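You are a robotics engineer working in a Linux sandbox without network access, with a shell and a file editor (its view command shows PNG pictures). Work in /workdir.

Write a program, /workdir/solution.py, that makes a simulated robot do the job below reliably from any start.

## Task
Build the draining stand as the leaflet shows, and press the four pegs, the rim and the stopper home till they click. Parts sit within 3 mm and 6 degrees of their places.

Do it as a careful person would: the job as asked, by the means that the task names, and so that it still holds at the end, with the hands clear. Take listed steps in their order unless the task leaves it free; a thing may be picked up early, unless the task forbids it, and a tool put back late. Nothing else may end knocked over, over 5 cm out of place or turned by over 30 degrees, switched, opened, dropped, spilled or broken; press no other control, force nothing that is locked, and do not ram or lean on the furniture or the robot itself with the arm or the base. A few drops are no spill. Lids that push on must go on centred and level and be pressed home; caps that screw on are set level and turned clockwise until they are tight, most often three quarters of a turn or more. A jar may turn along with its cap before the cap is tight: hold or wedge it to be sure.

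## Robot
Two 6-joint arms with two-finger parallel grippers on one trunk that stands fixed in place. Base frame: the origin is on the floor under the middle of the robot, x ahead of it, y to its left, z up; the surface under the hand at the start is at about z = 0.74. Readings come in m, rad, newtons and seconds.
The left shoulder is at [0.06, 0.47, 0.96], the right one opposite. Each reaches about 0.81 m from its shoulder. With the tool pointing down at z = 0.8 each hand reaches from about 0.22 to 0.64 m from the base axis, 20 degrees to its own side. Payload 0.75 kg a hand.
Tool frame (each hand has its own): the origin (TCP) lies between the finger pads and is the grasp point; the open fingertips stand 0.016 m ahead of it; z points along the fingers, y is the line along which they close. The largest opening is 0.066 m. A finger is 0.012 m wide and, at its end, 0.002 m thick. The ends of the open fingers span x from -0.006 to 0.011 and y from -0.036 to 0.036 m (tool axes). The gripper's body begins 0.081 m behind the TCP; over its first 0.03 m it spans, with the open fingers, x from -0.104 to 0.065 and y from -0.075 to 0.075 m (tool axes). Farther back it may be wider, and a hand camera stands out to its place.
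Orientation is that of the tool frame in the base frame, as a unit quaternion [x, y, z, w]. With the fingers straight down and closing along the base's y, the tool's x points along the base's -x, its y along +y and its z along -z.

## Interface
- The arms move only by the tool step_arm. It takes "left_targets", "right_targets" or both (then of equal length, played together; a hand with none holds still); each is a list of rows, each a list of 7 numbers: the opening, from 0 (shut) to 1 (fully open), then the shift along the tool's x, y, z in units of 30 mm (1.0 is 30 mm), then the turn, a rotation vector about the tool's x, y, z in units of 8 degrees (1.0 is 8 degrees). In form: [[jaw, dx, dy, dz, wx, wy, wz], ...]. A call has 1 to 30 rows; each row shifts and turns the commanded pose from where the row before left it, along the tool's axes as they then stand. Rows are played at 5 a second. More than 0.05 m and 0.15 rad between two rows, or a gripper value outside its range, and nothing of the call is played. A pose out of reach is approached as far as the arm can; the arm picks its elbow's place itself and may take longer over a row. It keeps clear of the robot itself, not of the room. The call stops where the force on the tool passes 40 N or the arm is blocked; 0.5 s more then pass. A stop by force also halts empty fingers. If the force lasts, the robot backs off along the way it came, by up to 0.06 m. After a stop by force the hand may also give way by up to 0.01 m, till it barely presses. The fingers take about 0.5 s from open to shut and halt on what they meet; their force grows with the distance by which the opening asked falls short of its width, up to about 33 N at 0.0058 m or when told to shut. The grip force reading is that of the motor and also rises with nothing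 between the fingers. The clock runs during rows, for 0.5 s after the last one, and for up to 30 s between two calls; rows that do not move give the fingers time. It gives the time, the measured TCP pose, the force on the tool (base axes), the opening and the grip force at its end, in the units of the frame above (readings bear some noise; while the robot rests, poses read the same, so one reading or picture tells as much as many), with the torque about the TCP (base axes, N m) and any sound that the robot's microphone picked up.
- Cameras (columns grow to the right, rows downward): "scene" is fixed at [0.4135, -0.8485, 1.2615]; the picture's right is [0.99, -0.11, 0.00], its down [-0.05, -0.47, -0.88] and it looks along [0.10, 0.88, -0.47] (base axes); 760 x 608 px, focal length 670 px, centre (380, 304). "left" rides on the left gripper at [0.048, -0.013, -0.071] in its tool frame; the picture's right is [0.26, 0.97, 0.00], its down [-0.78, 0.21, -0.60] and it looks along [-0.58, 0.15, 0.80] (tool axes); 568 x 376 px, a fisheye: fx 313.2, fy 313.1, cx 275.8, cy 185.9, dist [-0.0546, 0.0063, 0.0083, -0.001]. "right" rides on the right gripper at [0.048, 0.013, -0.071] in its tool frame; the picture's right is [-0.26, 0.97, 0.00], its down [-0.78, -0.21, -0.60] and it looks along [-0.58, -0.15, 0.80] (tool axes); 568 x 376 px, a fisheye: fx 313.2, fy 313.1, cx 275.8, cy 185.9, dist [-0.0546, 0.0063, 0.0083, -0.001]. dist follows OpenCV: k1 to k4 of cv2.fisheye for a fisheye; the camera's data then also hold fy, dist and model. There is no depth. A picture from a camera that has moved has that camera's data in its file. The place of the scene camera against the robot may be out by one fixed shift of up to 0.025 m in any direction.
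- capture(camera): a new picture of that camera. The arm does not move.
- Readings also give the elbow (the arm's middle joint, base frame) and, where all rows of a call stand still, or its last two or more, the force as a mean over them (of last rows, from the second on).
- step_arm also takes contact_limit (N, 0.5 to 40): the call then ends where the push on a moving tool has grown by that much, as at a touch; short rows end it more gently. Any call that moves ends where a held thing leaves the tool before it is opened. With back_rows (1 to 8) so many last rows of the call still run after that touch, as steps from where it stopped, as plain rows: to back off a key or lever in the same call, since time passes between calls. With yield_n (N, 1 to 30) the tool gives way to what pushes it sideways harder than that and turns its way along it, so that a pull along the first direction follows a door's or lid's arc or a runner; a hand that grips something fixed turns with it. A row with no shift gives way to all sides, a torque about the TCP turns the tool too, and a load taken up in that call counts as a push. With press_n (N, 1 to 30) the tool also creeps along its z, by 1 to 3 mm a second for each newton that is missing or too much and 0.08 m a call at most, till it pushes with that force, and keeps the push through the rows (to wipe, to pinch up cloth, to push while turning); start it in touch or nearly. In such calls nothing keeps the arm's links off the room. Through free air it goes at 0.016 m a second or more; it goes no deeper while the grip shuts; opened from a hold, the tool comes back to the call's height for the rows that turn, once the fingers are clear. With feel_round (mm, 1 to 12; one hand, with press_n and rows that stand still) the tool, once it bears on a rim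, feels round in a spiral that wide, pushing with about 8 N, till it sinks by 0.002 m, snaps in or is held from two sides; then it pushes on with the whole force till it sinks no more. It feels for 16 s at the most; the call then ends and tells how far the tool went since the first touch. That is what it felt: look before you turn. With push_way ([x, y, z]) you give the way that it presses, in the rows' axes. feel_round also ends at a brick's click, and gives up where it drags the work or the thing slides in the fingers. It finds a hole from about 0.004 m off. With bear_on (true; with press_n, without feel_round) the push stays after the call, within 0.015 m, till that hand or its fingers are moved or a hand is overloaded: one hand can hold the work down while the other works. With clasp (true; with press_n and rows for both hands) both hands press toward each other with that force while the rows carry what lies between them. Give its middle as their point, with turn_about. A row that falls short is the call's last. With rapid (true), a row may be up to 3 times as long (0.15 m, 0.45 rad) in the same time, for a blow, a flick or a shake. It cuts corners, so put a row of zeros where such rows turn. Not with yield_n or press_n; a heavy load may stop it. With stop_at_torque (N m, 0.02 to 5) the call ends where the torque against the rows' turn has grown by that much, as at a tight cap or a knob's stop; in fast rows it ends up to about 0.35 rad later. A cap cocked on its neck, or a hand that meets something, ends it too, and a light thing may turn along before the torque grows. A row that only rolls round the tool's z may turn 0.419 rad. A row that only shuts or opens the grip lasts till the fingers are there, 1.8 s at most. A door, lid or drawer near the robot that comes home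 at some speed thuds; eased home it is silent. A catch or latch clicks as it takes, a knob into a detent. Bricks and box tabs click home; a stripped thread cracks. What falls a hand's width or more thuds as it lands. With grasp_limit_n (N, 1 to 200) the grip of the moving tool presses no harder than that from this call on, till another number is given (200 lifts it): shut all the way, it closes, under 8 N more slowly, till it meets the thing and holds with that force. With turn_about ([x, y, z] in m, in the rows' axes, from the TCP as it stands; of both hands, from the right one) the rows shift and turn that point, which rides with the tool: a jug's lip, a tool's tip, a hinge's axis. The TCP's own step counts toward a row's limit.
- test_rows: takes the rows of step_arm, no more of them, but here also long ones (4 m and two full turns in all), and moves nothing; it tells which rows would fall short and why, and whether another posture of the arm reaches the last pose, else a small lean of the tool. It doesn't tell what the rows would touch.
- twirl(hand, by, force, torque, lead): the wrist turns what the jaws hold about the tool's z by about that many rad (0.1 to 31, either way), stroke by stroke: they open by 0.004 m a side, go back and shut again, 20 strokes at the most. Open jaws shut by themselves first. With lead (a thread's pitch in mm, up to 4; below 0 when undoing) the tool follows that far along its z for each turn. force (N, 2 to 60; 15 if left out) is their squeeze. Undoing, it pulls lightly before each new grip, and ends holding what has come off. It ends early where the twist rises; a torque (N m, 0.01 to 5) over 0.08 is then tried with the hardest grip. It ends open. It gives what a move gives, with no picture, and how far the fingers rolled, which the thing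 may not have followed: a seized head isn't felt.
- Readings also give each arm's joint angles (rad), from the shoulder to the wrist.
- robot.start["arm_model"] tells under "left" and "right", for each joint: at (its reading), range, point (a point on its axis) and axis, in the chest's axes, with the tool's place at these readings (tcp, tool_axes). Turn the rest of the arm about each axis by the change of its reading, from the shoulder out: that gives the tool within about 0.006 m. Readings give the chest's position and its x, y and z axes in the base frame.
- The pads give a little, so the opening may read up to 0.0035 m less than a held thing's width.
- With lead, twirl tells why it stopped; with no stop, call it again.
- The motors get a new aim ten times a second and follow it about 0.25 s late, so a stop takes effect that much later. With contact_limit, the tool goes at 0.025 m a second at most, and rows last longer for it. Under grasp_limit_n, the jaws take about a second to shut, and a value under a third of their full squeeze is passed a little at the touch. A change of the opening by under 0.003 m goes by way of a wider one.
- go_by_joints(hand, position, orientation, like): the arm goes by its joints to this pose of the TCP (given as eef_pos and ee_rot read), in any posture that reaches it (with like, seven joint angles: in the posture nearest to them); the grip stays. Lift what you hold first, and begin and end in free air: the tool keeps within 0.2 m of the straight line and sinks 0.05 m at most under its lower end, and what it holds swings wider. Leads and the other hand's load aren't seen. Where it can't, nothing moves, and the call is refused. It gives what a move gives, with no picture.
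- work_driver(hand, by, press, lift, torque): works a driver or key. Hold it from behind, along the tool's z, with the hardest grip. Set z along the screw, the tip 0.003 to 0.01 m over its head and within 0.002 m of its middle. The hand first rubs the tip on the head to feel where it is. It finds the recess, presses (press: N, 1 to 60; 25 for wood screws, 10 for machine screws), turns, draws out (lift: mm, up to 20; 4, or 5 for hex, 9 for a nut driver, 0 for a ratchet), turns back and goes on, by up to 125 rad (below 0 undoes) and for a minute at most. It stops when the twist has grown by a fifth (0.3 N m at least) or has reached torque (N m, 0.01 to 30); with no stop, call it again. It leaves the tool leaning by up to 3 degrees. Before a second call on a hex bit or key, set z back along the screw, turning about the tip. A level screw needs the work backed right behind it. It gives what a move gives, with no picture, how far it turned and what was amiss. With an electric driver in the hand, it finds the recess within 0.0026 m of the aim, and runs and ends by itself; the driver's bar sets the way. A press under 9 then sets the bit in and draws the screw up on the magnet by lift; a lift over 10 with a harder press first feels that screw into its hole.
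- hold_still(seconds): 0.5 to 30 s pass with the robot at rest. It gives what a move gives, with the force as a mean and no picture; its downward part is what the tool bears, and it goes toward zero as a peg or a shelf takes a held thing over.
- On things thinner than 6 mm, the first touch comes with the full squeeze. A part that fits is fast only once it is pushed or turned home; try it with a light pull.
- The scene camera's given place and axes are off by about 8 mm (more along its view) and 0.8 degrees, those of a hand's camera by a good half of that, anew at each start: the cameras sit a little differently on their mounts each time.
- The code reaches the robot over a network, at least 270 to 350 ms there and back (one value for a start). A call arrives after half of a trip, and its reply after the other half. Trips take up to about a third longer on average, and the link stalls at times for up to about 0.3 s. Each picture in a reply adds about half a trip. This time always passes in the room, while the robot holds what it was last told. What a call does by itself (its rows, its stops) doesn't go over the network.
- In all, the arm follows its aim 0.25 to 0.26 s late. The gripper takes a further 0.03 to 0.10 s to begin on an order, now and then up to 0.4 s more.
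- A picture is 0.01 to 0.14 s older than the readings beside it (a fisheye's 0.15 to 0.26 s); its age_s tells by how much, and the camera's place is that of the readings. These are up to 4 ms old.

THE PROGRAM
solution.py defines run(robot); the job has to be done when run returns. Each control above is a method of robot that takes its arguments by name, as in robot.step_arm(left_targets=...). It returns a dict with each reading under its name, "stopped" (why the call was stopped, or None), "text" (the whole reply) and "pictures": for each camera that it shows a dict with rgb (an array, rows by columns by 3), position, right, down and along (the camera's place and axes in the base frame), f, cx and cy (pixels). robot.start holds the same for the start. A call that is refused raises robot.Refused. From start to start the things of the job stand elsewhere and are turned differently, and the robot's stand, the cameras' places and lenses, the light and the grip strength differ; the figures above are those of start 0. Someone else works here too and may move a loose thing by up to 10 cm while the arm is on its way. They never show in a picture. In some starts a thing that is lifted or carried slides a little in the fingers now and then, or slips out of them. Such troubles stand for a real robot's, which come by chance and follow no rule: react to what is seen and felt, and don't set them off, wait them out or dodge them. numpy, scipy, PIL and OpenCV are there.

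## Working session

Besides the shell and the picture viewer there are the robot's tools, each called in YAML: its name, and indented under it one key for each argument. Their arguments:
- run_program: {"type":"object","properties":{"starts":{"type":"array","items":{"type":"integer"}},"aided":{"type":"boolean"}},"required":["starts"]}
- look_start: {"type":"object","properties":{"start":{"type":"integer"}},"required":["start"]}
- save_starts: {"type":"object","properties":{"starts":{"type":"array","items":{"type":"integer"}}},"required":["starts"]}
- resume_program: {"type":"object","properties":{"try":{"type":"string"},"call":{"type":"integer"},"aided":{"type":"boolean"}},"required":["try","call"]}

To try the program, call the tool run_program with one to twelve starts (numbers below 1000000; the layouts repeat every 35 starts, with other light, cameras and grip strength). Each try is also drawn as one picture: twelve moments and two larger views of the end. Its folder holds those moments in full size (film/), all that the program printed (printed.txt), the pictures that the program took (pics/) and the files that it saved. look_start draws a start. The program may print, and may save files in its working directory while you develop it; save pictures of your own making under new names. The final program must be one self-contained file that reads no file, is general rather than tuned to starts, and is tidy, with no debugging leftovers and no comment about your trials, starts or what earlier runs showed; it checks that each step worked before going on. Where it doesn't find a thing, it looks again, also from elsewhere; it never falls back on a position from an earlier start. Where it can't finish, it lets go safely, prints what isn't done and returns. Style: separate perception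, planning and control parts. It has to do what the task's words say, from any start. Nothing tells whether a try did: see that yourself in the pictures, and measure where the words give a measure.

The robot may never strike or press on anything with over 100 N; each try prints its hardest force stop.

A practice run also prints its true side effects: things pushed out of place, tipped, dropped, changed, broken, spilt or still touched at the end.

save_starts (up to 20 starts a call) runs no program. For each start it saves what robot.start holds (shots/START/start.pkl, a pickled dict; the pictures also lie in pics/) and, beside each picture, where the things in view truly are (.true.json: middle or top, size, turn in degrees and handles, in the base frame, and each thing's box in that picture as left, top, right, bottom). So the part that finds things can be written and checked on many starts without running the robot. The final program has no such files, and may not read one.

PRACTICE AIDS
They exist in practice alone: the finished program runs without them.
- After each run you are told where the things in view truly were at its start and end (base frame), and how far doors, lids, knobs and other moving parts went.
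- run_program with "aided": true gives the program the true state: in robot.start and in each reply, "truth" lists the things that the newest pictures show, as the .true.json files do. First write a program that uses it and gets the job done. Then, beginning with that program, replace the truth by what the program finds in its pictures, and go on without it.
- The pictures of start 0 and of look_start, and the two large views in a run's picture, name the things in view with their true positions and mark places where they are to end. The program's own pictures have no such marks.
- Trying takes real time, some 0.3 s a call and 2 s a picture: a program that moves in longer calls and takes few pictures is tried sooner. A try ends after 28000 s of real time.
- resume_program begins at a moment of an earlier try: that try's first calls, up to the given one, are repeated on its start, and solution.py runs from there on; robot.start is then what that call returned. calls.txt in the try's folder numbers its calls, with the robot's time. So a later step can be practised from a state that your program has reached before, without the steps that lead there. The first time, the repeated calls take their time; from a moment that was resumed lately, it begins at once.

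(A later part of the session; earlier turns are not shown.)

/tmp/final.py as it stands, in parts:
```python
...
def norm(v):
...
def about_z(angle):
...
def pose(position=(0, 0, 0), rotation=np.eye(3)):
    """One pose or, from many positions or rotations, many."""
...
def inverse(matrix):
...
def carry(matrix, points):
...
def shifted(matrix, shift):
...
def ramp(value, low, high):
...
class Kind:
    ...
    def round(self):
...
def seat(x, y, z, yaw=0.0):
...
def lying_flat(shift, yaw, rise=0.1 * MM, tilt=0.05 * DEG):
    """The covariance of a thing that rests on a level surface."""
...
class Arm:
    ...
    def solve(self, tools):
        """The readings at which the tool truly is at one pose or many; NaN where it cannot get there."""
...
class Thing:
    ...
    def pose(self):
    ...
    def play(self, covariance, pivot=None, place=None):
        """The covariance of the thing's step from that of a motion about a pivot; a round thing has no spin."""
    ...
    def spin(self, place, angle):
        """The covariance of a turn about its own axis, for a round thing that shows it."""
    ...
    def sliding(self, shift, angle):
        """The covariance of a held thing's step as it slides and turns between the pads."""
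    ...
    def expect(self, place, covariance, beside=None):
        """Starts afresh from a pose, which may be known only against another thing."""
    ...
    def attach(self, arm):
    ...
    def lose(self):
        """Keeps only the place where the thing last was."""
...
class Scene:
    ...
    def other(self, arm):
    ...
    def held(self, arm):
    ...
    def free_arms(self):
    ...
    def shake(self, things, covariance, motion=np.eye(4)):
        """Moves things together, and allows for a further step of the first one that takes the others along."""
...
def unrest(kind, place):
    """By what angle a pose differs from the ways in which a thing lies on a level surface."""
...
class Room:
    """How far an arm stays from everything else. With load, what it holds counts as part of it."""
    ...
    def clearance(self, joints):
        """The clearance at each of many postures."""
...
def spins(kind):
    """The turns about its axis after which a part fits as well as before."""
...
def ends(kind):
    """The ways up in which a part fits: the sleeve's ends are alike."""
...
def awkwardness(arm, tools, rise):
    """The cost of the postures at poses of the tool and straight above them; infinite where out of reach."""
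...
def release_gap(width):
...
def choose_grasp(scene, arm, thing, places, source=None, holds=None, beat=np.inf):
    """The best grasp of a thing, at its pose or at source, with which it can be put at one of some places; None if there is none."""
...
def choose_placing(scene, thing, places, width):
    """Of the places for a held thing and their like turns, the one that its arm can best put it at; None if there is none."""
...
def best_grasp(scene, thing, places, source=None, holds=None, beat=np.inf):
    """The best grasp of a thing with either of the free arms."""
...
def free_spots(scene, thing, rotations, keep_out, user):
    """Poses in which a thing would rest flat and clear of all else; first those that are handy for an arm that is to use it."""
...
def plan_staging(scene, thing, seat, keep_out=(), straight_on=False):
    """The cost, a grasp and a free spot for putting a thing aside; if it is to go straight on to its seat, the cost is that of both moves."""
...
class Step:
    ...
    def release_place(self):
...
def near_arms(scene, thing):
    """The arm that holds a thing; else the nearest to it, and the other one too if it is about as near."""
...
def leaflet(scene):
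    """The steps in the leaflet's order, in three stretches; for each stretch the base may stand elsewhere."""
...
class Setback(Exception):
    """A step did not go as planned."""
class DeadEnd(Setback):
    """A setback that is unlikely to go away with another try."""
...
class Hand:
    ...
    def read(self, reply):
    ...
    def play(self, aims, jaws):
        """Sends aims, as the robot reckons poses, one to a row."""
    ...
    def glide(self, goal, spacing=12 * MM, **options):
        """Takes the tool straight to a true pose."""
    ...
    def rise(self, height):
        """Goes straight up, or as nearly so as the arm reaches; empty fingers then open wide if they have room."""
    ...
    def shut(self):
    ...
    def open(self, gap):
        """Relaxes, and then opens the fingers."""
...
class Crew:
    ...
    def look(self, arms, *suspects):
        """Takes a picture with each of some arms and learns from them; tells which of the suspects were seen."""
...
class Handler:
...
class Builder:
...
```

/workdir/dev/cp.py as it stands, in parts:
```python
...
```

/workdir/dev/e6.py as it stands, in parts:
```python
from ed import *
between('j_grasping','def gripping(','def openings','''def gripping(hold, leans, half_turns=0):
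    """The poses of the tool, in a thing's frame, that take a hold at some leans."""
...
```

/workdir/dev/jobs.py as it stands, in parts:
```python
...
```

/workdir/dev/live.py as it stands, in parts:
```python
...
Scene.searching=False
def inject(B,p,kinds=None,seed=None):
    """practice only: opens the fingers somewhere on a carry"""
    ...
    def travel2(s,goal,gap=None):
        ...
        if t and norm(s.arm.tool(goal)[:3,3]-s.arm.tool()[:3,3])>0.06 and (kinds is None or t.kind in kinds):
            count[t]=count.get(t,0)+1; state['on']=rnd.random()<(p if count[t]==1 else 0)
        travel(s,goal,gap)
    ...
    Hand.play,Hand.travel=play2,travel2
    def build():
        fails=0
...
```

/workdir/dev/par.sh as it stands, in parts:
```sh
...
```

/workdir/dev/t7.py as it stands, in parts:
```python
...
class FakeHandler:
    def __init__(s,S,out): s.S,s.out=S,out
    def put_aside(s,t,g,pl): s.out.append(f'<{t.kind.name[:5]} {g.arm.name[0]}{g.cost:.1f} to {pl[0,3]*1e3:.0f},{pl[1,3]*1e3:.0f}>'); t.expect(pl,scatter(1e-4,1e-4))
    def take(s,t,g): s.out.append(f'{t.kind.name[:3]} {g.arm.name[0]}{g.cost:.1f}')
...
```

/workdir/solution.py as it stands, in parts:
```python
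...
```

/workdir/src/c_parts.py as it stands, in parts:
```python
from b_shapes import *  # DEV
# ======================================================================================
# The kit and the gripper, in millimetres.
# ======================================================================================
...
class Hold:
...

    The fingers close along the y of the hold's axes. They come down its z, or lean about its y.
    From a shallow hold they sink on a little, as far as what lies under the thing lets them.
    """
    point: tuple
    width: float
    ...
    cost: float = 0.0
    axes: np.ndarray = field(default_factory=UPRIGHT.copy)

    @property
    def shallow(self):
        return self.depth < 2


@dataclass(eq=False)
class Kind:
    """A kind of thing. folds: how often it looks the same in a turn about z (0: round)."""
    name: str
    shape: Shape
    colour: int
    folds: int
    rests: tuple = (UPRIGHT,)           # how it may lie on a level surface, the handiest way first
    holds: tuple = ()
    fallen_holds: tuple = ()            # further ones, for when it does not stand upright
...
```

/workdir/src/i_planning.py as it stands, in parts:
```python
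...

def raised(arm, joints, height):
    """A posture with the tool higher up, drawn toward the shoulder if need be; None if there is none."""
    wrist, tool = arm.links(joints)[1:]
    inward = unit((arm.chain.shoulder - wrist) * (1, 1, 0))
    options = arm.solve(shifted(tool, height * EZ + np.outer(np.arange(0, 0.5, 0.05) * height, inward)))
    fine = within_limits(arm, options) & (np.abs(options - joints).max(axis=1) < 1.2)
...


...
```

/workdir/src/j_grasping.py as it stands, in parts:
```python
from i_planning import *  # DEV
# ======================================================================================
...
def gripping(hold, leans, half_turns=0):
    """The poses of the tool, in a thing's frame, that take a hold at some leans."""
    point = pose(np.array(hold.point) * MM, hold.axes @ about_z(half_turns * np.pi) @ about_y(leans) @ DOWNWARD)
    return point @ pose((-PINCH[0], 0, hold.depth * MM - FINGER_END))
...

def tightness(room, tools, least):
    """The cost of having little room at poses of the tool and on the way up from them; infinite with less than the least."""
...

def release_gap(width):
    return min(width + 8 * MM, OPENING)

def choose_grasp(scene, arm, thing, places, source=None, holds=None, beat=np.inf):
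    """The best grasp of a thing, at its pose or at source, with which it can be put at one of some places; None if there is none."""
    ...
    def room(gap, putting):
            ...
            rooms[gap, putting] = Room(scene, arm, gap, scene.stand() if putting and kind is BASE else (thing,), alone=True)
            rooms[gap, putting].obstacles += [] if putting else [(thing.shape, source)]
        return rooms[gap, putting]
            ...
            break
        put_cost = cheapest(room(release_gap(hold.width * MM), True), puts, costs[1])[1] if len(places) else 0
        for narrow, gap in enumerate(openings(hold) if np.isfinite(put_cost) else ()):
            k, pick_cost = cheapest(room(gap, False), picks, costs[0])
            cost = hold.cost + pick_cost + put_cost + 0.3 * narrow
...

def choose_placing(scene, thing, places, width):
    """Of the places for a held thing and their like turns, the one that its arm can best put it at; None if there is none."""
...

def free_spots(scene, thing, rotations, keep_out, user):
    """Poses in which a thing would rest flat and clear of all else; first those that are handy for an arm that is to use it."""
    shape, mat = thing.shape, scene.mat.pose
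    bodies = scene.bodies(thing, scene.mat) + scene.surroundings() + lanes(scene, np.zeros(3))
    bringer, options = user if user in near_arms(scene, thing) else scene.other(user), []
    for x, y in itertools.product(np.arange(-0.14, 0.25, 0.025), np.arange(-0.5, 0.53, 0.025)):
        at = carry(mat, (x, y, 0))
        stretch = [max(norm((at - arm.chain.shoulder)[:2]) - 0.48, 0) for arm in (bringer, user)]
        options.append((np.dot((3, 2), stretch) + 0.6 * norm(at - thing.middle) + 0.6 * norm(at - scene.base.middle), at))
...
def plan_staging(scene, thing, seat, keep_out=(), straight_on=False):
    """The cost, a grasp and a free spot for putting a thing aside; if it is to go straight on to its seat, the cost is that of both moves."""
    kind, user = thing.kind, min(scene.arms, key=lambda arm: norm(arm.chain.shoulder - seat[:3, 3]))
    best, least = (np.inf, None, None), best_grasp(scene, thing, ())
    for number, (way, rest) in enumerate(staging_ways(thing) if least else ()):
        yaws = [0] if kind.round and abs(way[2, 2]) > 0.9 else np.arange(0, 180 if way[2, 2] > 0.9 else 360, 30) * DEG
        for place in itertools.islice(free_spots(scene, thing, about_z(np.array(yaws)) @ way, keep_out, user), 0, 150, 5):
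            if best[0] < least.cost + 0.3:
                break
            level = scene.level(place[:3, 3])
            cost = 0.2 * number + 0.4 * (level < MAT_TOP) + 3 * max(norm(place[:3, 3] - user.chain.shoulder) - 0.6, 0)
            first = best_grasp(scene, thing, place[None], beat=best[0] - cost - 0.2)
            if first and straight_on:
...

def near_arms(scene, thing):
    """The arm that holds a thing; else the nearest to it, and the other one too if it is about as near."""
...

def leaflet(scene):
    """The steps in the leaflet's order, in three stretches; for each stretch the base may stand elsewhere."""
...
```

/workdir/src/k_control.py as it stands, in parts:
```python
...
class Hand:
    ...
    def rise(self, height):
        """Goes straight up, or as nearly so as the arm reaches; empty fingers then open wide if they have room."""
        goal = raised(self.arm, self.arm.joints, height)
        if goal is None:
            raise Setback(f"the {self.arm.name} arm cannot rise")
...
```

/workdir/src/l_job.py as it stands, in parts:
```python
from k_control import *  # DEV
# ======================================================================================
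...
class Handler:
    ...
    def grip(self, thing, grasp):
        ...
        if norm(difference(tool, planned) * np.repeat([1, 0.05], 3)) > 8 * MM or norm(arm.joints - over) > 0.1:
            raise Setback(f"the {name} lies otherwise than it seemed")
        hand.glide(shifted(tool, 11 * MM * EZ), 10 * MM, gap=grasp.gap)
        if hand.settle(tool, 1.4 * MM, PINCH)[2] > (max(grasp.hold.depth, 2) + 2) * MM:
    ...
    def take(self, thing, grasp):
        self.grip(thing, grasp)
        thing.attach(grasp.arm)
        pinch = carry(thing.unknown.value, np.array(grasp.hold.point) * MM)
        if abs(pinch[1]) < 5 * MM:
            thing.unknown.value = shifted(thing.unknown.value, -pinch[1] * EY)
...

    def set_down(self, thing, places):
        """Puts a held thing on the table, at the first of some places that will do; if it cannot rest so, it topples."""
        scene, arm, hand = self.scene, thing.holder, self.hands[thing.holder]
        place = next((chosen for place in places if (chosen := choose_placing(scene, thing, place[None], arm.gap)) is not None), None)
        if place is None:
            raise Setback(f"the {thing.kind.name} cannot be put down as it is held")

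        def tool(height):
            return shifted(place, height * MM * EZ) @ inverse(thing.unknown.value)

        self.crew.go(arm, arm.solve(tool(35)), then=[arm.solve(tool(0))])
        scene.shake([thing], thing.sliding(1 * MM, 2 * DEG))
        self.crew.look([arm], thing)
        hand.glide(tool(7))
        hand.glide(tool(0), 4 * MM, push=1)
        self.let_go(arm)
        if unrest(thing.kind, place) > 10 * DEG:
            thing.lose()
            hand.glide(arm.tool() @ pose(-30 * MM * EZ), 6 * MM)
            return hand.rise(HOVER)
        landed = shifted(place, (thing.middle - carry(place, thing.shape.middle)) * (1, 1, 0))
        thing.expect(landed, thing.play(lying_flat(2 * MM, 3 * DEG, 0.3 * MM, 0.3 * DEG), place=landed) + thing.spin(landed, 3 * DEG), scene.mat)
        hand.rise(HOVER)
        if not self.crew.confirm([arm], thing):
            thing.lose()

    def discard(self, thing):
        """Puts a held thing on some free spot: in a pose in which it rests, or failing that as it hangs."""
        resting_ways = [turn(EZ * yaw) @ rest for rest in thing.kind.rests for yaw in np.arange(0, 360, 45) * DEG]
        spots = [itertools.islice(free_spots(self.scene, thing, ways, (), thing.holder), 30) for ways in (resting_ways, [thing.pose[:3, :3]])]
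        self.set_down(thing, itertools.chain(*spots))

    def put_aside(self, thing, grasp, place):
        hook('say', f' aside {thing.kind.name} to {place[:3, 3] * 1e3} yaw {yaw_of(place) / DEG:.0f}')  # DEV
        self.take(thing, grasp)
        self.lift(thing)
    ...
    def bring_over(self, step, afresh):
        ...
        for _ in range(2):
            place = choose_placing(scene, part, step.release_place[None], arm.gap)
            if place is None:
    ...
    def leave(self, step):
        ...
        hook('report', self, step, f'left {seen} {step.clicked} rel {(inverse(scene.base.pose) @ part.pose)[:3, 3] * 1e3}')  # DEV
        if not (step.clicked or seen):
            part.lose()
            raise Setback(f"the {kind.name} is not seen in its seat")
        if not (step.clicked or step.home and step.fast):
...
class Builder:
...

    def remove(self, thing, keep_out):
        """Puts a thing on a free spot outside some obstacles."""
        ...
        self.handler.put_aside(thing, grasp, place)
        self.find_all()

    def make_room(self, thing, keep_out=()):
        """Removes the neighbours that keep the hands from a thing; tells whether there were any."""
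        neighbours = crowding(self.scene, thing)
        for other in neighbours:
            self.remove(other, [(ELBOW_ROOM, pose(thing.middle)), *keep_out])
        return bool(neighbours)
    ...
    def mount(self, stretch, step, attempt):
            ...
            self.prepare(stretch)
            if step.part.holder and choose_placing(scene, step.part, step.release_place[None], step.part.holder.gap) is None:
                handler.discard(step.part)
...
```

View /workdir/v/s.png

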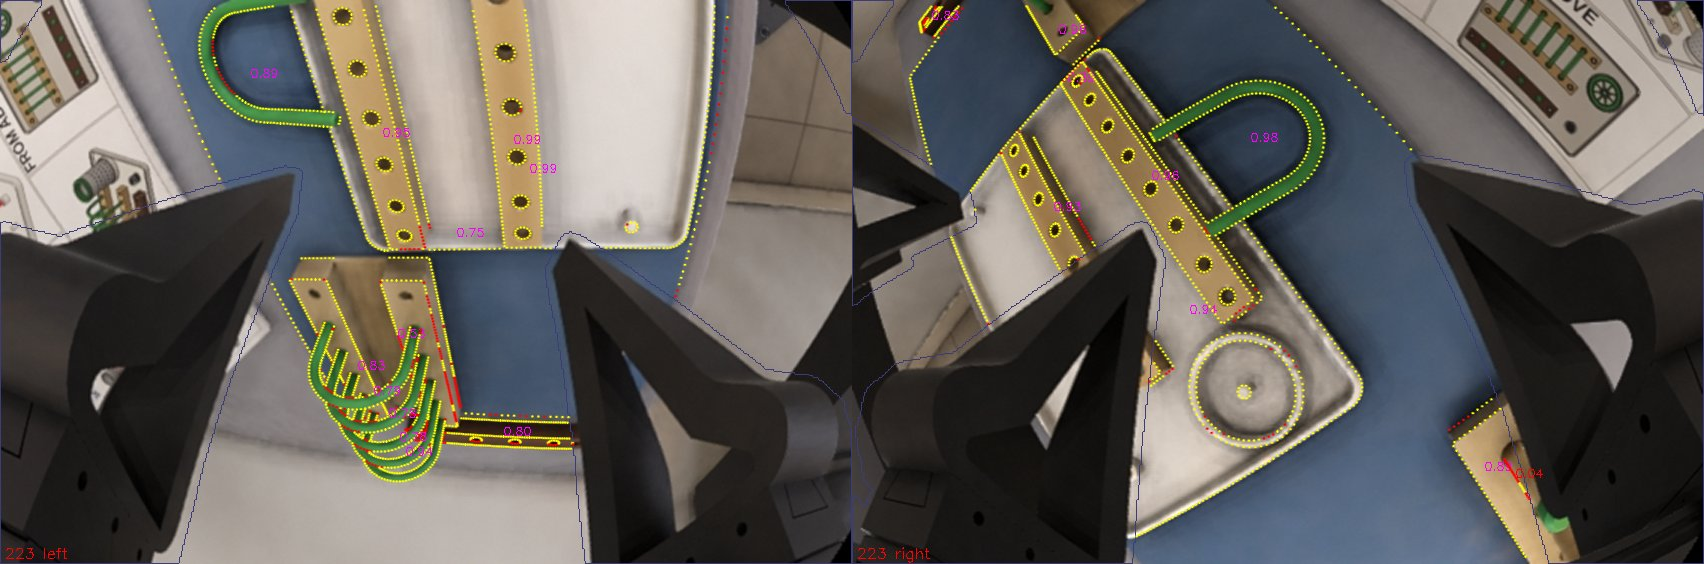

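```bash
cd /workdir/dev && cat > x3.py <<'E'
from cp import *
B=load_cp('014_start38'); S=B.scene
t=[h for h in S.hoops if not h.rests_on][0]; seat=B.seat_of(t); print(seat[:3,3])
for place in itertools.islice(free_spots(S,t,about_z(np.arange(0,360,30)*DEG)@ON_SIDE,(),S.left),0,150,5):
    t0=time.time(); f=best_grasp(S,t,place[None]); s=best_grasp(S,t,seat[None],place)
    print(np.round(carry(place,t.shape.middle)*1e3),np.round(place[:2,2],1),f and round(f.cost,1),s and round(s.cost,1),round(time.time()-t0,1))
E
python x3.py | cut -c1-200
```

```text
[ 0.47 -0.01  0.76]
[413. 242. 756.] [ 0. -1.] None 2.4 0.6
[413. 242. 756.] [-1.  0.] 3.0 2.5 0.2
[388. 242. 756.] [ 0.9 -0.5] None 2.5 0.4
[388. 242. 756.] [-0.5 -0.9] None 2.4 0.5
[413. 267. 756.] [0.9 0.5] 2.2 None 0.7
[413. 267. 756.] [-1.  0.] None 2.6 0.3
[388. 267. 756.] [ 0.9 -0.5] None 2.5 0.4
[388. 267. 756.] [-0.5  0.9] 2.9 2.8 0.3
[413. 292. 756.] [ 0. -1.] None 2.4 0.5
[413. 292. 756.] [0.5 0.9] 2.1 2.4 0.3
[413. 292. 756.] [-0.9 -0.5] None 2.4 0.4
[388. 292. 756.] [ 1. -0.] 3.3 None 0.7
[388. 292. 756.] [-0.9  0.5] None 3.7 0.4
[413. 317. 756.] [ 0.5 -0.9] 2.4 2.5 0.3
[413. 317. 756.] [0. 1.] 2.3 2.4 0.3
[413. 317. 756.] [-0.5 -0.9] None 2.4 0.5
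[388. 317. 756.] [0.9 0.5] 2.4 2.9 0.4
[388. 317. 756.] [-1.  0.] 3.1 3.0 0.3
[413. 342. 756.] [ 0.9 -0.5] 3.5 None 0.7
[413. 342. 756.] [-0.5  0.9] 2.1 2.5 0.2
[388. 342. 756.] [ 0. -1.] 2.3 2.4 0.3
[388. 342. 756.] [0.5 0.9] 2.2 2.4 0.3
[388. 342. 756.] [-0.9 -0.5] 2.7 2.4 0.3
[413. 367. 756.] [-1.  0.] None 3.5 0.4
[537. 542. 744.] [-1.  0.] None 4.4 0.5
[587. 543. 744.] [-0.9  0.5] None None 0.8
[612. 543. 744.] [0.9 0.5] 3.8 None 0.2
[637. 493. 744.] [ 0. -1.] None None 0.6
[637. 518. 744.] [ 0.5 -0.9] None 4.1 0.2
[637. 518. 744.] [0. 1.] 2.3 None 0.3
```

```bash
cd /workdir/dev && cat > x3.py <<'E'
from cp import *
B=load_cp('014_start38'); S=B.scene
t=[h for h in S.hoops if not h.rests_on][0]; seat=B.seat_of(t); print(seat[:3,3])
print(plan_staging(S,t,seat,straight_on=True)[0]); print([ (a.name,norm(a.chain.shoulder-seat[:3,3])) for a in S.arms],[a.name for a in near_arms(S,t)])
E
python x3.py | cut -c1-200
```

```text
[ 0.47 -0.01  0.76]
inf
[('left', 0.6650356372029265), ('right', 0.6495763713753311)] ['left', 'right']
```

```bash
cd /workdir/dev && cat ed.py && cat t7.py && cat > e7.py <<'E'
from ed import *
# holds
sub('c_parts','''    From a shallow hold they sink on a little, as far as what lies under the thing lets them.
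''','''    From a shallow hold they sink on a little, as far as what lies under the thing lets them.
    To a skewed hold they come turned by the skew, and the thing turns to their pads as they shut.
''')
sub('c_parts','''    axes: np.ndarray = field(default_factory=UPRIGHT.copy)

    @property
    def shallow(self):
        return self.depth < 2
''','''    axes: np.ndarray = field(default_factory=UPRIGHT.copy)
    skew: np.ndarray = field(default_factory=UPRIGHT.copy)

    @property
    def shallow(self):
        return self.depth < 2

    def skewed(self):
        return [replace(self, cost=self.cost + abs(angle) / 20, skew=about(angle * DEG))
                for about in (about_x, about_z) for angle in (-18, 18, -32, 32)]

    def yielding(self):
        """The motion of the thing, in its own frame, as the fingers shut."""
        point = pose(np.array(self.point) * MM, self.axes)
        return point @ pose(rotation=self.skew) @ inverse(point)
''')
sub('j_grasping','hold.axes @ about_z(half_turns','hold.axes @ hold.skew @ about_z(half_turns')
# ways out
sub('i_planning','''def raised(arm, joints, height):
    """A posture with the tool higher up, drawn toward the shoulder if need be; None if there is none."""''',
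'''def raised(arm, joints, height, way=EZ):
    """A posture with the tool farther along some way, drawn toward the shoulder if need be; None if there is none."""''')
sub('i_planning','shifted(tool, height * EZ + np.outer','shifted(tool, height * way + np.outer')
between('j_grasping','def tightness(','def release_gap(','''def ways_out(tools):
    """The ways on which open fingers can leave a thing: straight up, or back along themselves."""
    return np.broadcast_to(EZ, tools[..., :3, 2].shape), -tools[..., :3, 2]


def gaps_along(room, tools, ways, shares):
    """The clearances at some shares of the way from each of some poses of the tool to where it hovers."""
    postures = room.arm.solve(shifted(tools[:, None], HOVER * ways[:, None] * np.array(shares)[:, None])).reshape(-1, 6)
    return np.where(np.isnan(postures).any(axis=1), -FAR, room.clearance(np.nan_to_num(postures))).reshape(len(tools), -1)


def way_out(room):
    """The way on which an empty hand leaves where it is: up, unless it would catch on something there."""
    tools = room.arm.tool()[None]
    up, back = (gaps_along(room, tools, ways, np.linspace(0.1, 1, 10)).min() for ways in ways_out(tools))
    return ways_out(tools)[int(up < min(back, 2 * MM) - 1.5 * MM)][0]


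def tightness(room, tools, ways, least):
    """The cost of having little room at poses of the tool and on some ways from them; infinite with less than the least."""
    gaps = gaps_along(room, tools, ways, (0, 0.3, 1))
    fine = gaps.min(axis=1) > least
    if fine.any():
        fine[fine] = gaps_along(room, tools[fine], ways[fine], (0.15, 0.47, 0.65, 0.82)).min(axis=1) > least
    return np.where(fine, 0.5 * ramp(-gaps[:, 0], -4 * MM, 0) + 0.5 * ramp(-gaps[:, 1], -5 * MM, 0), np.inf)


def cheapest(room, tools, costs, least, leaving):
    """The index and the whole cost of the best among poses of the tool, for coming down to them or for leaving them."""
    best = (None, np.inf)
    order = np.argsort(costs)[:np.isfinite(costs).sum()]
    for batch in np.array_split(order, len(order) // 4 + 1):
        if not len(batch) or costs[batch[0]] > best[1] - 0.3:
            break
        up, back = ways_out(tools[batch])
        total = costs[batch] + tightness(room, tools[batch], up, least)
        if leaving and np.isinf(total).all():
            total = costs[batch] + tightness(room, tools[batch], back, least) + 0.3
        if total.min() < best[1]:
            best = (batch[np.argmin(total)], total.min())
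    return best


''')
sub('j_grasping','def choose_grasp(scene, arm, thing, places, source=None, holds=None, beat=np.inf):','def choose_grasp(scene, arm, thing, places, source, holds, beat, margin):')
sub('j_grasping','''rooms[gap, putting].obstacles += [] if putting else [(thing.shape, source)]''','''rooms[gap, putting].obstacles += [(thing.shape, place) for place in (places if putting else [source])]''')
sub('j_grasping','puts, costs[1])[1] if len','puts, costs[1], margin, True)[1] if len')
sub('j_grasping','cheapest(room(gap, False), picks, costs[0])','cheapest(room(gap, False), picks, costs[0], margin, False)')
between('j_grasping','def choose_placing(','# ======================================================================================\n# Planning, part 4','''def choose_placing(scene, thing, place):
    """Of a place for a held thing and its like turns, the one that its arm can best put it at; None if there is none."""
    arm, kind = thing.holder, thing.kind
    options = np.concatenate([place @ spins(kind) @ end for end in ends(kind)])
    tools = options @ inverse(thing.unknown.value)
    costs = awkwardness(arm, tools, HOVER + kind.entry * MM) + 0.05 * np.nan_to_num(np.abs(arm.solve(tools) - arm.joints).max(axis=1))
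    room = Room(scene, arm, release_gap(arm.gap), load=False, alone=True)
    room.obstacles.append((thing.shape, place))
    k, _ = cheapest(room, tools, costs, -1.5 * MM, True)
    return None if k is None else options[k]


def choose_landing(scene, thing, places):
    """The first of some places on the table at which a held thing can be let go, and how far above it; (None, 0) if there is none."""
    for place, drop in ((place, drop * MM) for place in places for drop in (0, 4, 8, 13)):
        chosen = choose_placing(scene, thing, shifted(place, drop * EZ))
        if chosen is not None:
            return shifted(chosen, -drop * EZ), drop
    return None, 0


def best_grasp(scene, thing, places, source=None, holds=None, beat=np.inf, margin=0.8 * MM):
    """The best grasp of a thing with either of the free arms."""
    best, at = None, (thing.pose if source is None else source)[:3, 3]
    for arm in sorted(scene.free_arms(), key=lambda each: norm(each.chain.shoulder - at)):
        best = choose_grasp(scene, arm, thing, places, source, holds, best.cost - 0.3 if best else beat, margin) or best
    return best


def any_grasp(scene, thing):
    """A grasp that gets a thing out of a tight spot, if need be askew and with the fingers brushing what lies beside it."""
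    holds = thing.kind.holds + thing.kind.fallen_holds
    holds += tuple(other for hold in holds for other in hold.skewed())
    return best_grasp(scene, thing, (), holds=holds) or best_grasp(scene, thing, (), holds=holds, margin=-2 * MM)


''')
sub('j_grasping','''def free_spots(scene, thing, rotations, keep_out, user):
    """Poses in which a thing would rest flat and clear of all else; first those that are handy for an arm that is to use it."""''',
'''def free_spots(scene, thing, rotations, keep_out, users):
    """Poses in which a thing would rest flat and clear of all else; first those that are handy for some arms that may use it."""''')
sub('j_grasping','''    bringer, options = user if user in near_arms(scene, thing) else scene.other(user), []
''','''    bringers, options = near_arms(scene, thing), []
''')
sub('j_grasping','''[max(norm((at - arm.chain.shoulder)[:2]) - 0.48, 0) for arm in (bringer, user)]''','''[max(min(norm((at - arm.chain.shoulder)[:2]) for arm in arms) - 0.48, 0) for arms in (bringers, users)]''')
sub('j_grasping','''    kind, user = thing.kind, min(scene.arms, key=lambda arm: norm(arm.chain.shoulder - seat[:3, 3]))
''','''    kind, users = thing.kind, arms_near(scene, seat[:3, 3], 0.06)
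''')
sub('j_grasping','''        for place in itertools.islice(free_spots(scene, thing, about_z(np.array(yaws)) @ way, keep_out, user), 0, 150, 5):
            if best[0] < least.cost + 0.3:
                break
            level = scene.level(place[:3, 3])
            cost = 0.2 * number + 0.4 * (level < MAT_TOP) + 3 * max(norm(place[:3, 3] - user.chain.shoulder) - 0.6, 0)
''','''        for tried, place in enumerate(itertools.islice(free_spots(scene, thing, about_z(np.array(yaws)) @ way, keep_out, users), 0, 750, 5)):
            if best[0] < least.cost + 0.3 or (best[1] and tried >= 30):
                break
            level, reach = scene.level(place[:3, 3]), min(norm(place[:3, 3] - arm.chain.shoulder) for arm in users)
            cost = 0.2 * number + 0.4 * (level < MAT_TOP) + 3 * max(reach - 0.6, 0)
''')
between('j_grasping','def near_arms(','def leaflet(','''def arms_near(scene, point, leeway):
    """The arm that is nearest to a point, and the other one too if it is about as near."""
    reach = {arm: norm(arm.chain.shoulder - point) for arm in scene.arms}
    return [arm for arm in sorted(reach, key=reach.get) if reach[arm] < min(reach.values()) + leeway]


def near_arms(scene, thing):
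    """The arm that holds a thing, or else those that are near it."""
    return [thing.holder] if thing.holder else arms_near(scene, thing.middle, 0.15)


''')
sub('k_control','''        """Goes straight up, or as nearly so as the arm reaches; empty fingers then open wide if they have room."""
        goal = raised(self.arm, self.arm.joints, height)
''','''        """Goes straight up, or as nearly so as the arm reaches; empty fingers take their best way out and open wide if they have room."""
        goal = raised(self.arm, self.arm.joints, height, EZ if self.scene.held(self.arm) else way_out(Room(self.scene, self.arm)))
''')
sub('l_job','''            raise Setback(f"the {name} lies otherwise than it seemed")
''','''            if not (thing.rests_on or thing.kind in CARRIERS) and norm(tool[:3, 3] - planned[:3, 3]) > 8 * MM:
                thing.lose()
            raise Setback(f"the {name} lies otherwise than it seemed")
''')
sub('l_job','''        thing.attach(grasp.arm)
''','''        thing.attach(grasp.arm)
        thing.unknown.value = thing.unknown.value @ grasp.hold.yielding()
''')
between('l_job','    def set_down(','    def put_aside(','''    def set_down(self, thing, places):
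        """Puts a held thing on the table, at the first of some places that will do; if it cannot rest so, it topples."""
        scene, arm, hand = self.scene, thing.holder, self.hands[thing.holder]
        place, drop = choose_landing(scene, thing, places)
        if place is None:
            raise Setback(f"the {thing.kind.name} cannot be put down as it is held")
        hook('say', f'   set down at {carry(place, thing.shape.middle) * 1e3} drop {drop * 1e3:.0f} unrest {unrest(thing.kind, place) / DEG:.0f}')  # DEV

        def tool(height):
            return shifted(place, (height * MM + drop) * EZ) @ inverse(thing.unknown.value)

        self.crew.go(arm, arm.solve(tool(35)), then=[arm.solve(tool(0))])
        scene.shake([thing], thing.sliding(1 * MM, 2 * DEG))
        self.crew.look([arm], thing)
        hand.glide(tool(7))
        hand.glide(tool(0), 4 * MM, push=1)
        self.let_go(arm)
        if unrest(thing.kind, place) > 10 * DEG:
            thing.lose()
            hand.glide(arm.tool() @ pose(-30 * MM * EZ), 6 * MM)
            return hand.rise(HOVER)
        landed = shifted(place, (thing.middle - carry(place, thing.shape.middle)) * (1, 1, 0))
        thing.expect(landed, thing.play(lying_flat(2 * MM, 3 * DEG, 0.3 * MM, 0.3 * DEG), place=landed) + thing.spin(landed, 3 * DEG), scene.mat)
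        hand.rise(HOVER)
        if not self.crew.confirm([arm], thing):
            thing.lose()

    def discard(self, thing, keep_out=()):
        """Puts a held thing on some free spot: in a pose in which it rests, or failing that as it hangs."""
        yaws = about_z(np.arange(0, 360, 45) * DEG)
        spots = [itertools.islice(free_spots(self.scene, thing, yaws @ way, keep_out, [thing.holder]), 0, 600, 3)
                 for way in (*thing.kind.rests, thing.pose[:3, :3])]
        self.set_down(thing, itertools.chain(*spots))

''')
sub('l_job','choose_placing(scene, part, step.release_place[None], arm.gap)','choose_placing(scene, part, step.release_place)')
sub('l_job','choose_placing(scene, step.part, step.release_place[None], step.part.holder.gap)','choose_placing(scene, step.part, step.release_place)')
sub('l_job','''        if not (step.clicked or seen):
            part.lose()
''','''        if not (step.clicked or seen and step.engaged):
            part.lose()
''')
between('l_job','    def remove(','    def make_room(','''    def remove(self, thing, keep_out=()):
        """Puts a thing on a free spot outside some obstacles, by whatever grasp there is."""
        _, grasp, place = plan_staging(self.scene, thing, self.seat_of(thing), keep_out)
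        if grasp:
            self.handler.put_aside(thing, grasp, place)
        elif grasp := any_grasp(self.scene, thing):
            self.handler.take(thing, grasp)
            self.handler.lift(thing)
            self.handler.discard(thing, keep_out)
        else:
            raise DeadEnd(f"no hand can get at the {thing.kind.name}")
        self.find_all()

''')
sub('l_job','''                self.find_all()
                grasp = best_grasp(scene, part, place[None])
        if grasp is None:
''','''                self.find_all()
                grasp = best_grasp(scene, part, place[None])
            elif grasp is None:
                self.remove(part)
                grasp = best_grasp(scene, part, place[None])
        if grasp is None:
''')
E
python e7.py; grep -n "choose_placing\|choose_grasp\|free_spots\|cheapest" t7.py ../src/*.py | cut -c1-200
```

```text
def sub(f,a,b,n=1):
    f='/workdir/src/'+f+('' if f.endswith('.py') else '.py'); s=open(f).read(); assert a in s,(f,a); assert n!=1 or s.count(a)==1,(f,a,s.count(a)); open(f,'w').write(s.replace(a,b))
def between(f,a,b,new):
    f='/workdir/src/'+f+('' if f.endswith('.py') else '.py'); s=open(f).read(); i=s.index(a); k=s.index(b,i+1) if b else len(s); open(f,'w').write(s[:i]+new+s[k:])
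"""plans a whole build offline from a stored scene, with things teleported"""
from live import *
class FakeHandler:
    def __init__(s,S,out): s.S,s.out=S,out
    def put_aside(s,t,g,pl): s.out.append(f'<{t.kind.name[:5]} {g.arm.name[0]}{g.cost:.1f} to {pl[0,3]*1e3:.0f},{pl[1,3]*1e3:.0f}>'); t.expect(pl,scatter(1e-4,1e-4))
    def take(s,t,g): s.out.append(f'{t.kind.name[:3]} {g.arm.name[0]}{g.cost:.1f}')
    def haul(s,leg):
        S=s.S; g=haul_grasp(S,leg); s.out.append(f'[{leg[0]*1e3:.0f},{leg[1]*1e3:.0f} '+(f'{g.arm.name[0]}{g.cost:.1f}]' if g else 'NONE]')); S.shake(S.stand(),0*np.eye(6),pose(leg))
def plan_all(S,name):
    B=Builder.__new__(Builder); B.scene=S; B.stretches=leaflet(S); t0=time.time(); out=[]; B.handler=FakeHandler(S,out)
    for a in S.arms: a.joints=a.solve(pose((0.27, 0.46 * a.side, 1.02), DOWNWARD))
    for stretch in B.stretches:
        try: B.bring_base(stretch,0)
        except Setback as e: out.append(f'FAIL({e})')
        for st in stretch:
            try: B.fetch(st)
            except Setback as e: out.append(f'FAIL({st.part.kind.name})')
            st.part.expect(st.place,scatter(1e-4,1e-4)); st.part.rests_on=S.base
    print(name[4:],f'{time.time()-t0:.0f}s',' '.join(out),flush=True)
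if __name__=='__main__':
  for s in sys.argv[1:]: plan_all(load_state(f'/tmp/S_{s}.pkl',None),s)
../src/j_grasping.py:82:def cheapest(room, tools, costs, least, leaving):
../src/j_grasping.py:102:def choose_grasp(scene, arm, thing, places, source, holds, beat, margin):
../src/j_grasping.py:127:        put_cost = cheapest(room(release_gap(hold.width * MM), True), puts, costs[1], margin, True)[1] if len(places) else 0
../src/j_grasping.py:129:            k, pick_cost = cheapest(room(gap, False), picks, costs[0], margin, False)
../src/j_grasping.py:136:def choose_placing(scene, thing, place):
../src/j_grasping.py:144:    k, _ = cheapest(room, tools, costs, -1.5 * MM, True)
../src/j_grasping.py:151:        chosen = choose_placing(scene, thing, shifted(place, drop * EZ))
../src/j_grasping.py:161:        best = choose_grasp(scene, arm, thing, places, source, holds, best.cost - 0.3 if best else beat, margin) or best
../src/j_grasping.py:252:def free_spots(scene, thing, rotations, keep_out, users):
../src/j_grasping.py:287:        for tried, place in enumerate(itertools.islice(free_spots(scene, thing, about_z(np.array(yaws)) @ way, keep_out, users), 0, 750, 5)):
../src/l_job.py:208:        spots = [itertools.islice(free_spots(self.scene, thing, yaws @ way, keep_out, [thing.holder]), 0, 600, 3)
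../src/l_job.py:243:            place = choose_placing(scene, part, step.release_place)
../src/l_job.py:477:            if step.part.holder and choose_placing(scene, step.part, step.release_place) is None:
```

```bash
cd /workdir/dev && cat > e7.py <<'E'
from ed import *
sub('c_parts','''    def skewed(self):
        return [replace(self, cost=self.cost + abs(angle) / 20, skew=about(angle * DEG))
                for about in (about_x, about_z) for angle in (-18, 18, -32, 32)]

''','')
sub('j_grasping','''    holds = thing.kind.holds + thing.kind.fallen_holds
    holds += tuple(other for hold in holds for other in hold.skewed())
''','''    kind, holds = thing.kind, thing.kind.holds + thing.kind.fallen_holds
    holds += tuple(replace(hold, cost=hold.cost + abs(angle) / 20, skew=about(angle * DEG)) for hold in holds
                   for about in [about_x] * (kind is not HOOP) + [about_z] * (not kind.round) for angle in (-18, 18, -32, 32))
''')
s=open('live.py').read()
s=s[:s.index('    def build():')].replace("(p if count[t]==1 else 0)","(p if count[t]==1 else later if count[t]<4 else 0)").replace("def inject(B,p,kinds=None,seed=None):","def inject(B,p,kinds=None,seed=None,later=0.1):")
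open('live.py','w').write(s)
open('jobs.py','w').write('''from live import *
def drops(B,p=0.6,kinds=None,which=(0,1,2),most=9):
    inject(B,p,kinds)
    if not B.stretches: B.persist(B.take_stock,attempts=2)
    try:
        for k in which:
            stretch=B.stretches[k]
            for step in stretch:
                if step.done or not all(c.done for c in step.carriers): continue
                hook('checkpoint',B,step.part)
                if not B.persist(B.mount,stretch,step,attempts=most):
                    hook('checkpoint',B,step.part); hook('say','GIVEN UP'); print('GIVEN UP',step.part.kind.name)
                    B.persist(B.finish,attempts=2)
                    B.scene.things=[t for t in B.scene.things if t.found]
    finally: B.persist(B.finish,attempts=2)
def late(B): drops(B,0.8,None,(1,2))
def early(B): drops(B,0.7,[HOOP],(0,))
def mixed(B): (early if int(abs(B.scene.left.joints[0])*1e4)%3==0 else late)(B)
''')
E
python e7.py; cat > x3.py <<'E'
from cp import *
B=load_cp('014_start38'); S=B.scene
t=[h for h in S.hoops if not h.rests_on][0]; seat=B.seat_of(t); t0=time.time()
c,g,p=plan_staging(S,t,seat,straight_on=True); print(c,g.arm.name,g.hold.point,p[:3,3],time.time()-t0)
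B=load_cp('014_start36'); S=B.scene; t=S.held(S.left); t0=time.time()
yaws = about_z(np.arange(0, 360, 45) * DEG)
print(choose_landing(S,t,itertools.chain(*[itertools.islice(free_spots(S, t, yaws @ way, (), [t.holder]), 0, 600, 3) for way in (*t.kind.rests, t.pose[:3, :3])])),time.time()-t0)
B=load_cp('014_start39'); S=B.scene; t=[r for r in S.rails if not r.rests_on][0]; t0=time.time()
for h in [h for k in KINDS.values() for h in k.holds]: assert hasattr(h,'skew')
g=any_grasp(S,t); print(g,time.time()-t0)
E
python x3.py | cut -c1-200; W=420 bash par.sh t7.py 009_start29 009_start0 009_start7 009_start15 009_start21 009_start24 009_start33 009_start34 012_start77 012_start70
```

```text
4.803458173431004 left (35, 0, 50) [0.39 0.3  0.76] 11.677558660507202
(array([[ 0.  , -0.  ,  1.  ,  0.37],
       [ 1.  ,  0.  , -0.  ,  0.49],
       [ 0.  ,  1.  ,  0.  ,  0.74],
       [ 0.  ,  0.  ,  0.  ,  1.  ]]), 0.004) 0.28555941581726074
Grasp(arm=<g_scene.Arm object at 0x7fc2c63f4770>, hold=Hold(point=(0, 0, np.float64(16.5)), width=np.float64(22.0), depth=2.5, cost=2.1, axes=array([[1., 0., 0.],
       [0., 1., 0.],
       [0., 0., 1.]]), skew=array([[ 1.  ,  0.  ,  0.  ],
       [ 0.  ,  0.95, -0.31],
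       [ 0.  ,  0.31,  0.95]])), tool=array([[-1.  , -0.  ,  0.  ,  0.  ],
       [ 0.  ,  0.95,  0.31, -0.  ],
       [-0.  ,  0.31, -0.95,  0.03],
       [ 0.  ,  0.  ,  0.  ,  1.  ]]), gap=np.float64(0.039), cost=np.float64(2.4923175433303277)) 0.6858901977539062
start0 2s [-49,0 l0.4] rai l0.9 rai l0.2 hoo l0.9 hoo l0.5 hoo l0.3 hoo l0.2 hoo l0.1 hoo l0.1 gri r1.1 sle r1.2 rim r0.4 sto r0.0 peg l0.1 peg r1.6 peg r1.0 peg r0.5 peg r0.3
start15 9s <peg b l0.1 to 490,562> [-99,0 l0.4] rai l0.3 rai l0.1 hoo l0.3 hoo l0.2 hoo l0.1 hoo l0.0 hoo l0.0 hoo l0.0 gri r1.4 sle r0.9 rim r0.8 <stopp r0.1 to 475,-218> sto r1.1 [-0,-130 r1.0] peg l0.1 peg r0.9 peg r0.7 peg r0.5 peg r0.4
start24 3s <peg b l0.1 to 438,513> [-49,0 l0.7] rai l1.5 rai l1.1 hoo l1.6 hoo l1.0 hoo l0.6 hoo l0.4 hoo l0.2 hoo l0.1 gri r1.7 sle r1.2 rim r0.2 sto r0.0 peg l0.1 peg r0.9 peg r0.5 peg r0.2 peg r0.1
start34 6s <peg b l0.3 to 494,515> [-98,0 l0.7] rai l0.5 rai l0.2 hoo l0.9 hoo l0.5 hoo l0.3 hoo l0.2 hoo l0.1 hoo l0.0 <peg r1.5 to 399,-160> gri r1.0 sle r1.3 rim r0.0 sto r0.0 peg l0.1 peg r0.6 peg r0.3 peg r0.2 peg r1.5
start70 2s [-49,0 l0.4] rai l1.0 rai l0.2 hoo l0.9 hoo l0.5 hoo l0.3 hoo l0.2 hoo l0.1 hoo l0.1 gri r1.1 sle r1.2 rim r0.4 sto r0.0 peg l0.1 peg r1.6 peg r1.0 peg r0.6 peg r0.3
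start29 8s <peg b l0.1 to 446,262> <stopp r0.0 to 343,-187> [-115,0 r0.9] rai l0.8 rai l2.3 hoo l1.8 hoo l1.4 hoo l0.9 hoo l0.7 hoo l0.3 hoo l0.1 <stopp r0.0 to 418,-313> [-0,-130 l1.8] gri r0.4 sle r0.1 rim r0.0 sto r0.6 <peg b l0.1 to 371,138> peg r2.8 peg r0.2 peg r0.1 peg r0.0 peg r0.0
start7 13s <peg b l0.3 to 493,460> <rail l0.6 to 392,286> [-99,0 l1.1] rai l1.5 rai l0.4 hoo l1.4 hoo l1.1 hoo l0.9 hoo l0.4 hoo l0.2 hoo l0.1 gri r0.6 sle r0.2 rim r0.2 <stopp r1.4 to 486,-280> sto r1.1 peg l0.1 peg r0.9 peg r0.5 peg r0.2 peg r0.2
start21 2s rai l1.3 rai l0.2 hoo l1.5 hoo l1.1 hoo l0.8 hoo l0.2 hoo l0.2 hoo l0.0 gri r0.6 sle r0.3 rim r0.1 sto r0.0 peg l1.7 peg r0.9 peg r0.5 peg r0.2 peg r0.1
start33 2s <peg b l0.2 to 436,282> [-49,0 l0.6] rai l1.4 rai l2.0 hoo l1.6 hoo l1.0 hoo l0.5 hoo l0.4 hoo l0.2 hoo l0.1 gri r0.6 sle r0.8 rim r0.2 sto r0.0 peg l0.1 peg r0.8 peg r0.5 peg r0.2 peg r0.1
start77 13s <peg b l0.3 to 493,461> <rail l0.6 to 391,287> [-99,0 l1.1] rai l1.5 rai l0.4 hoo l1.5 hoo l1.1 hoo l0.6 hoo l0.4 hoo l0.2 hoo l0.1 gri r0.6 sle r0.2 rim r0.2 <stopp r1.4 to 485,-279> sto r1.1 peg l0.1 peg r0.9 peg r0.5 peg r0.2 peg r0.2
```

```bash
cd /workdir && printf "import sys; sys.path[:0]=['/workdir/dev','/workdir/src']\nimport live,jobs\ndef run(robot):\n    live.go(robot, job=jobs.mixed)\n" > solution.py
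```

```text
(no output)
```

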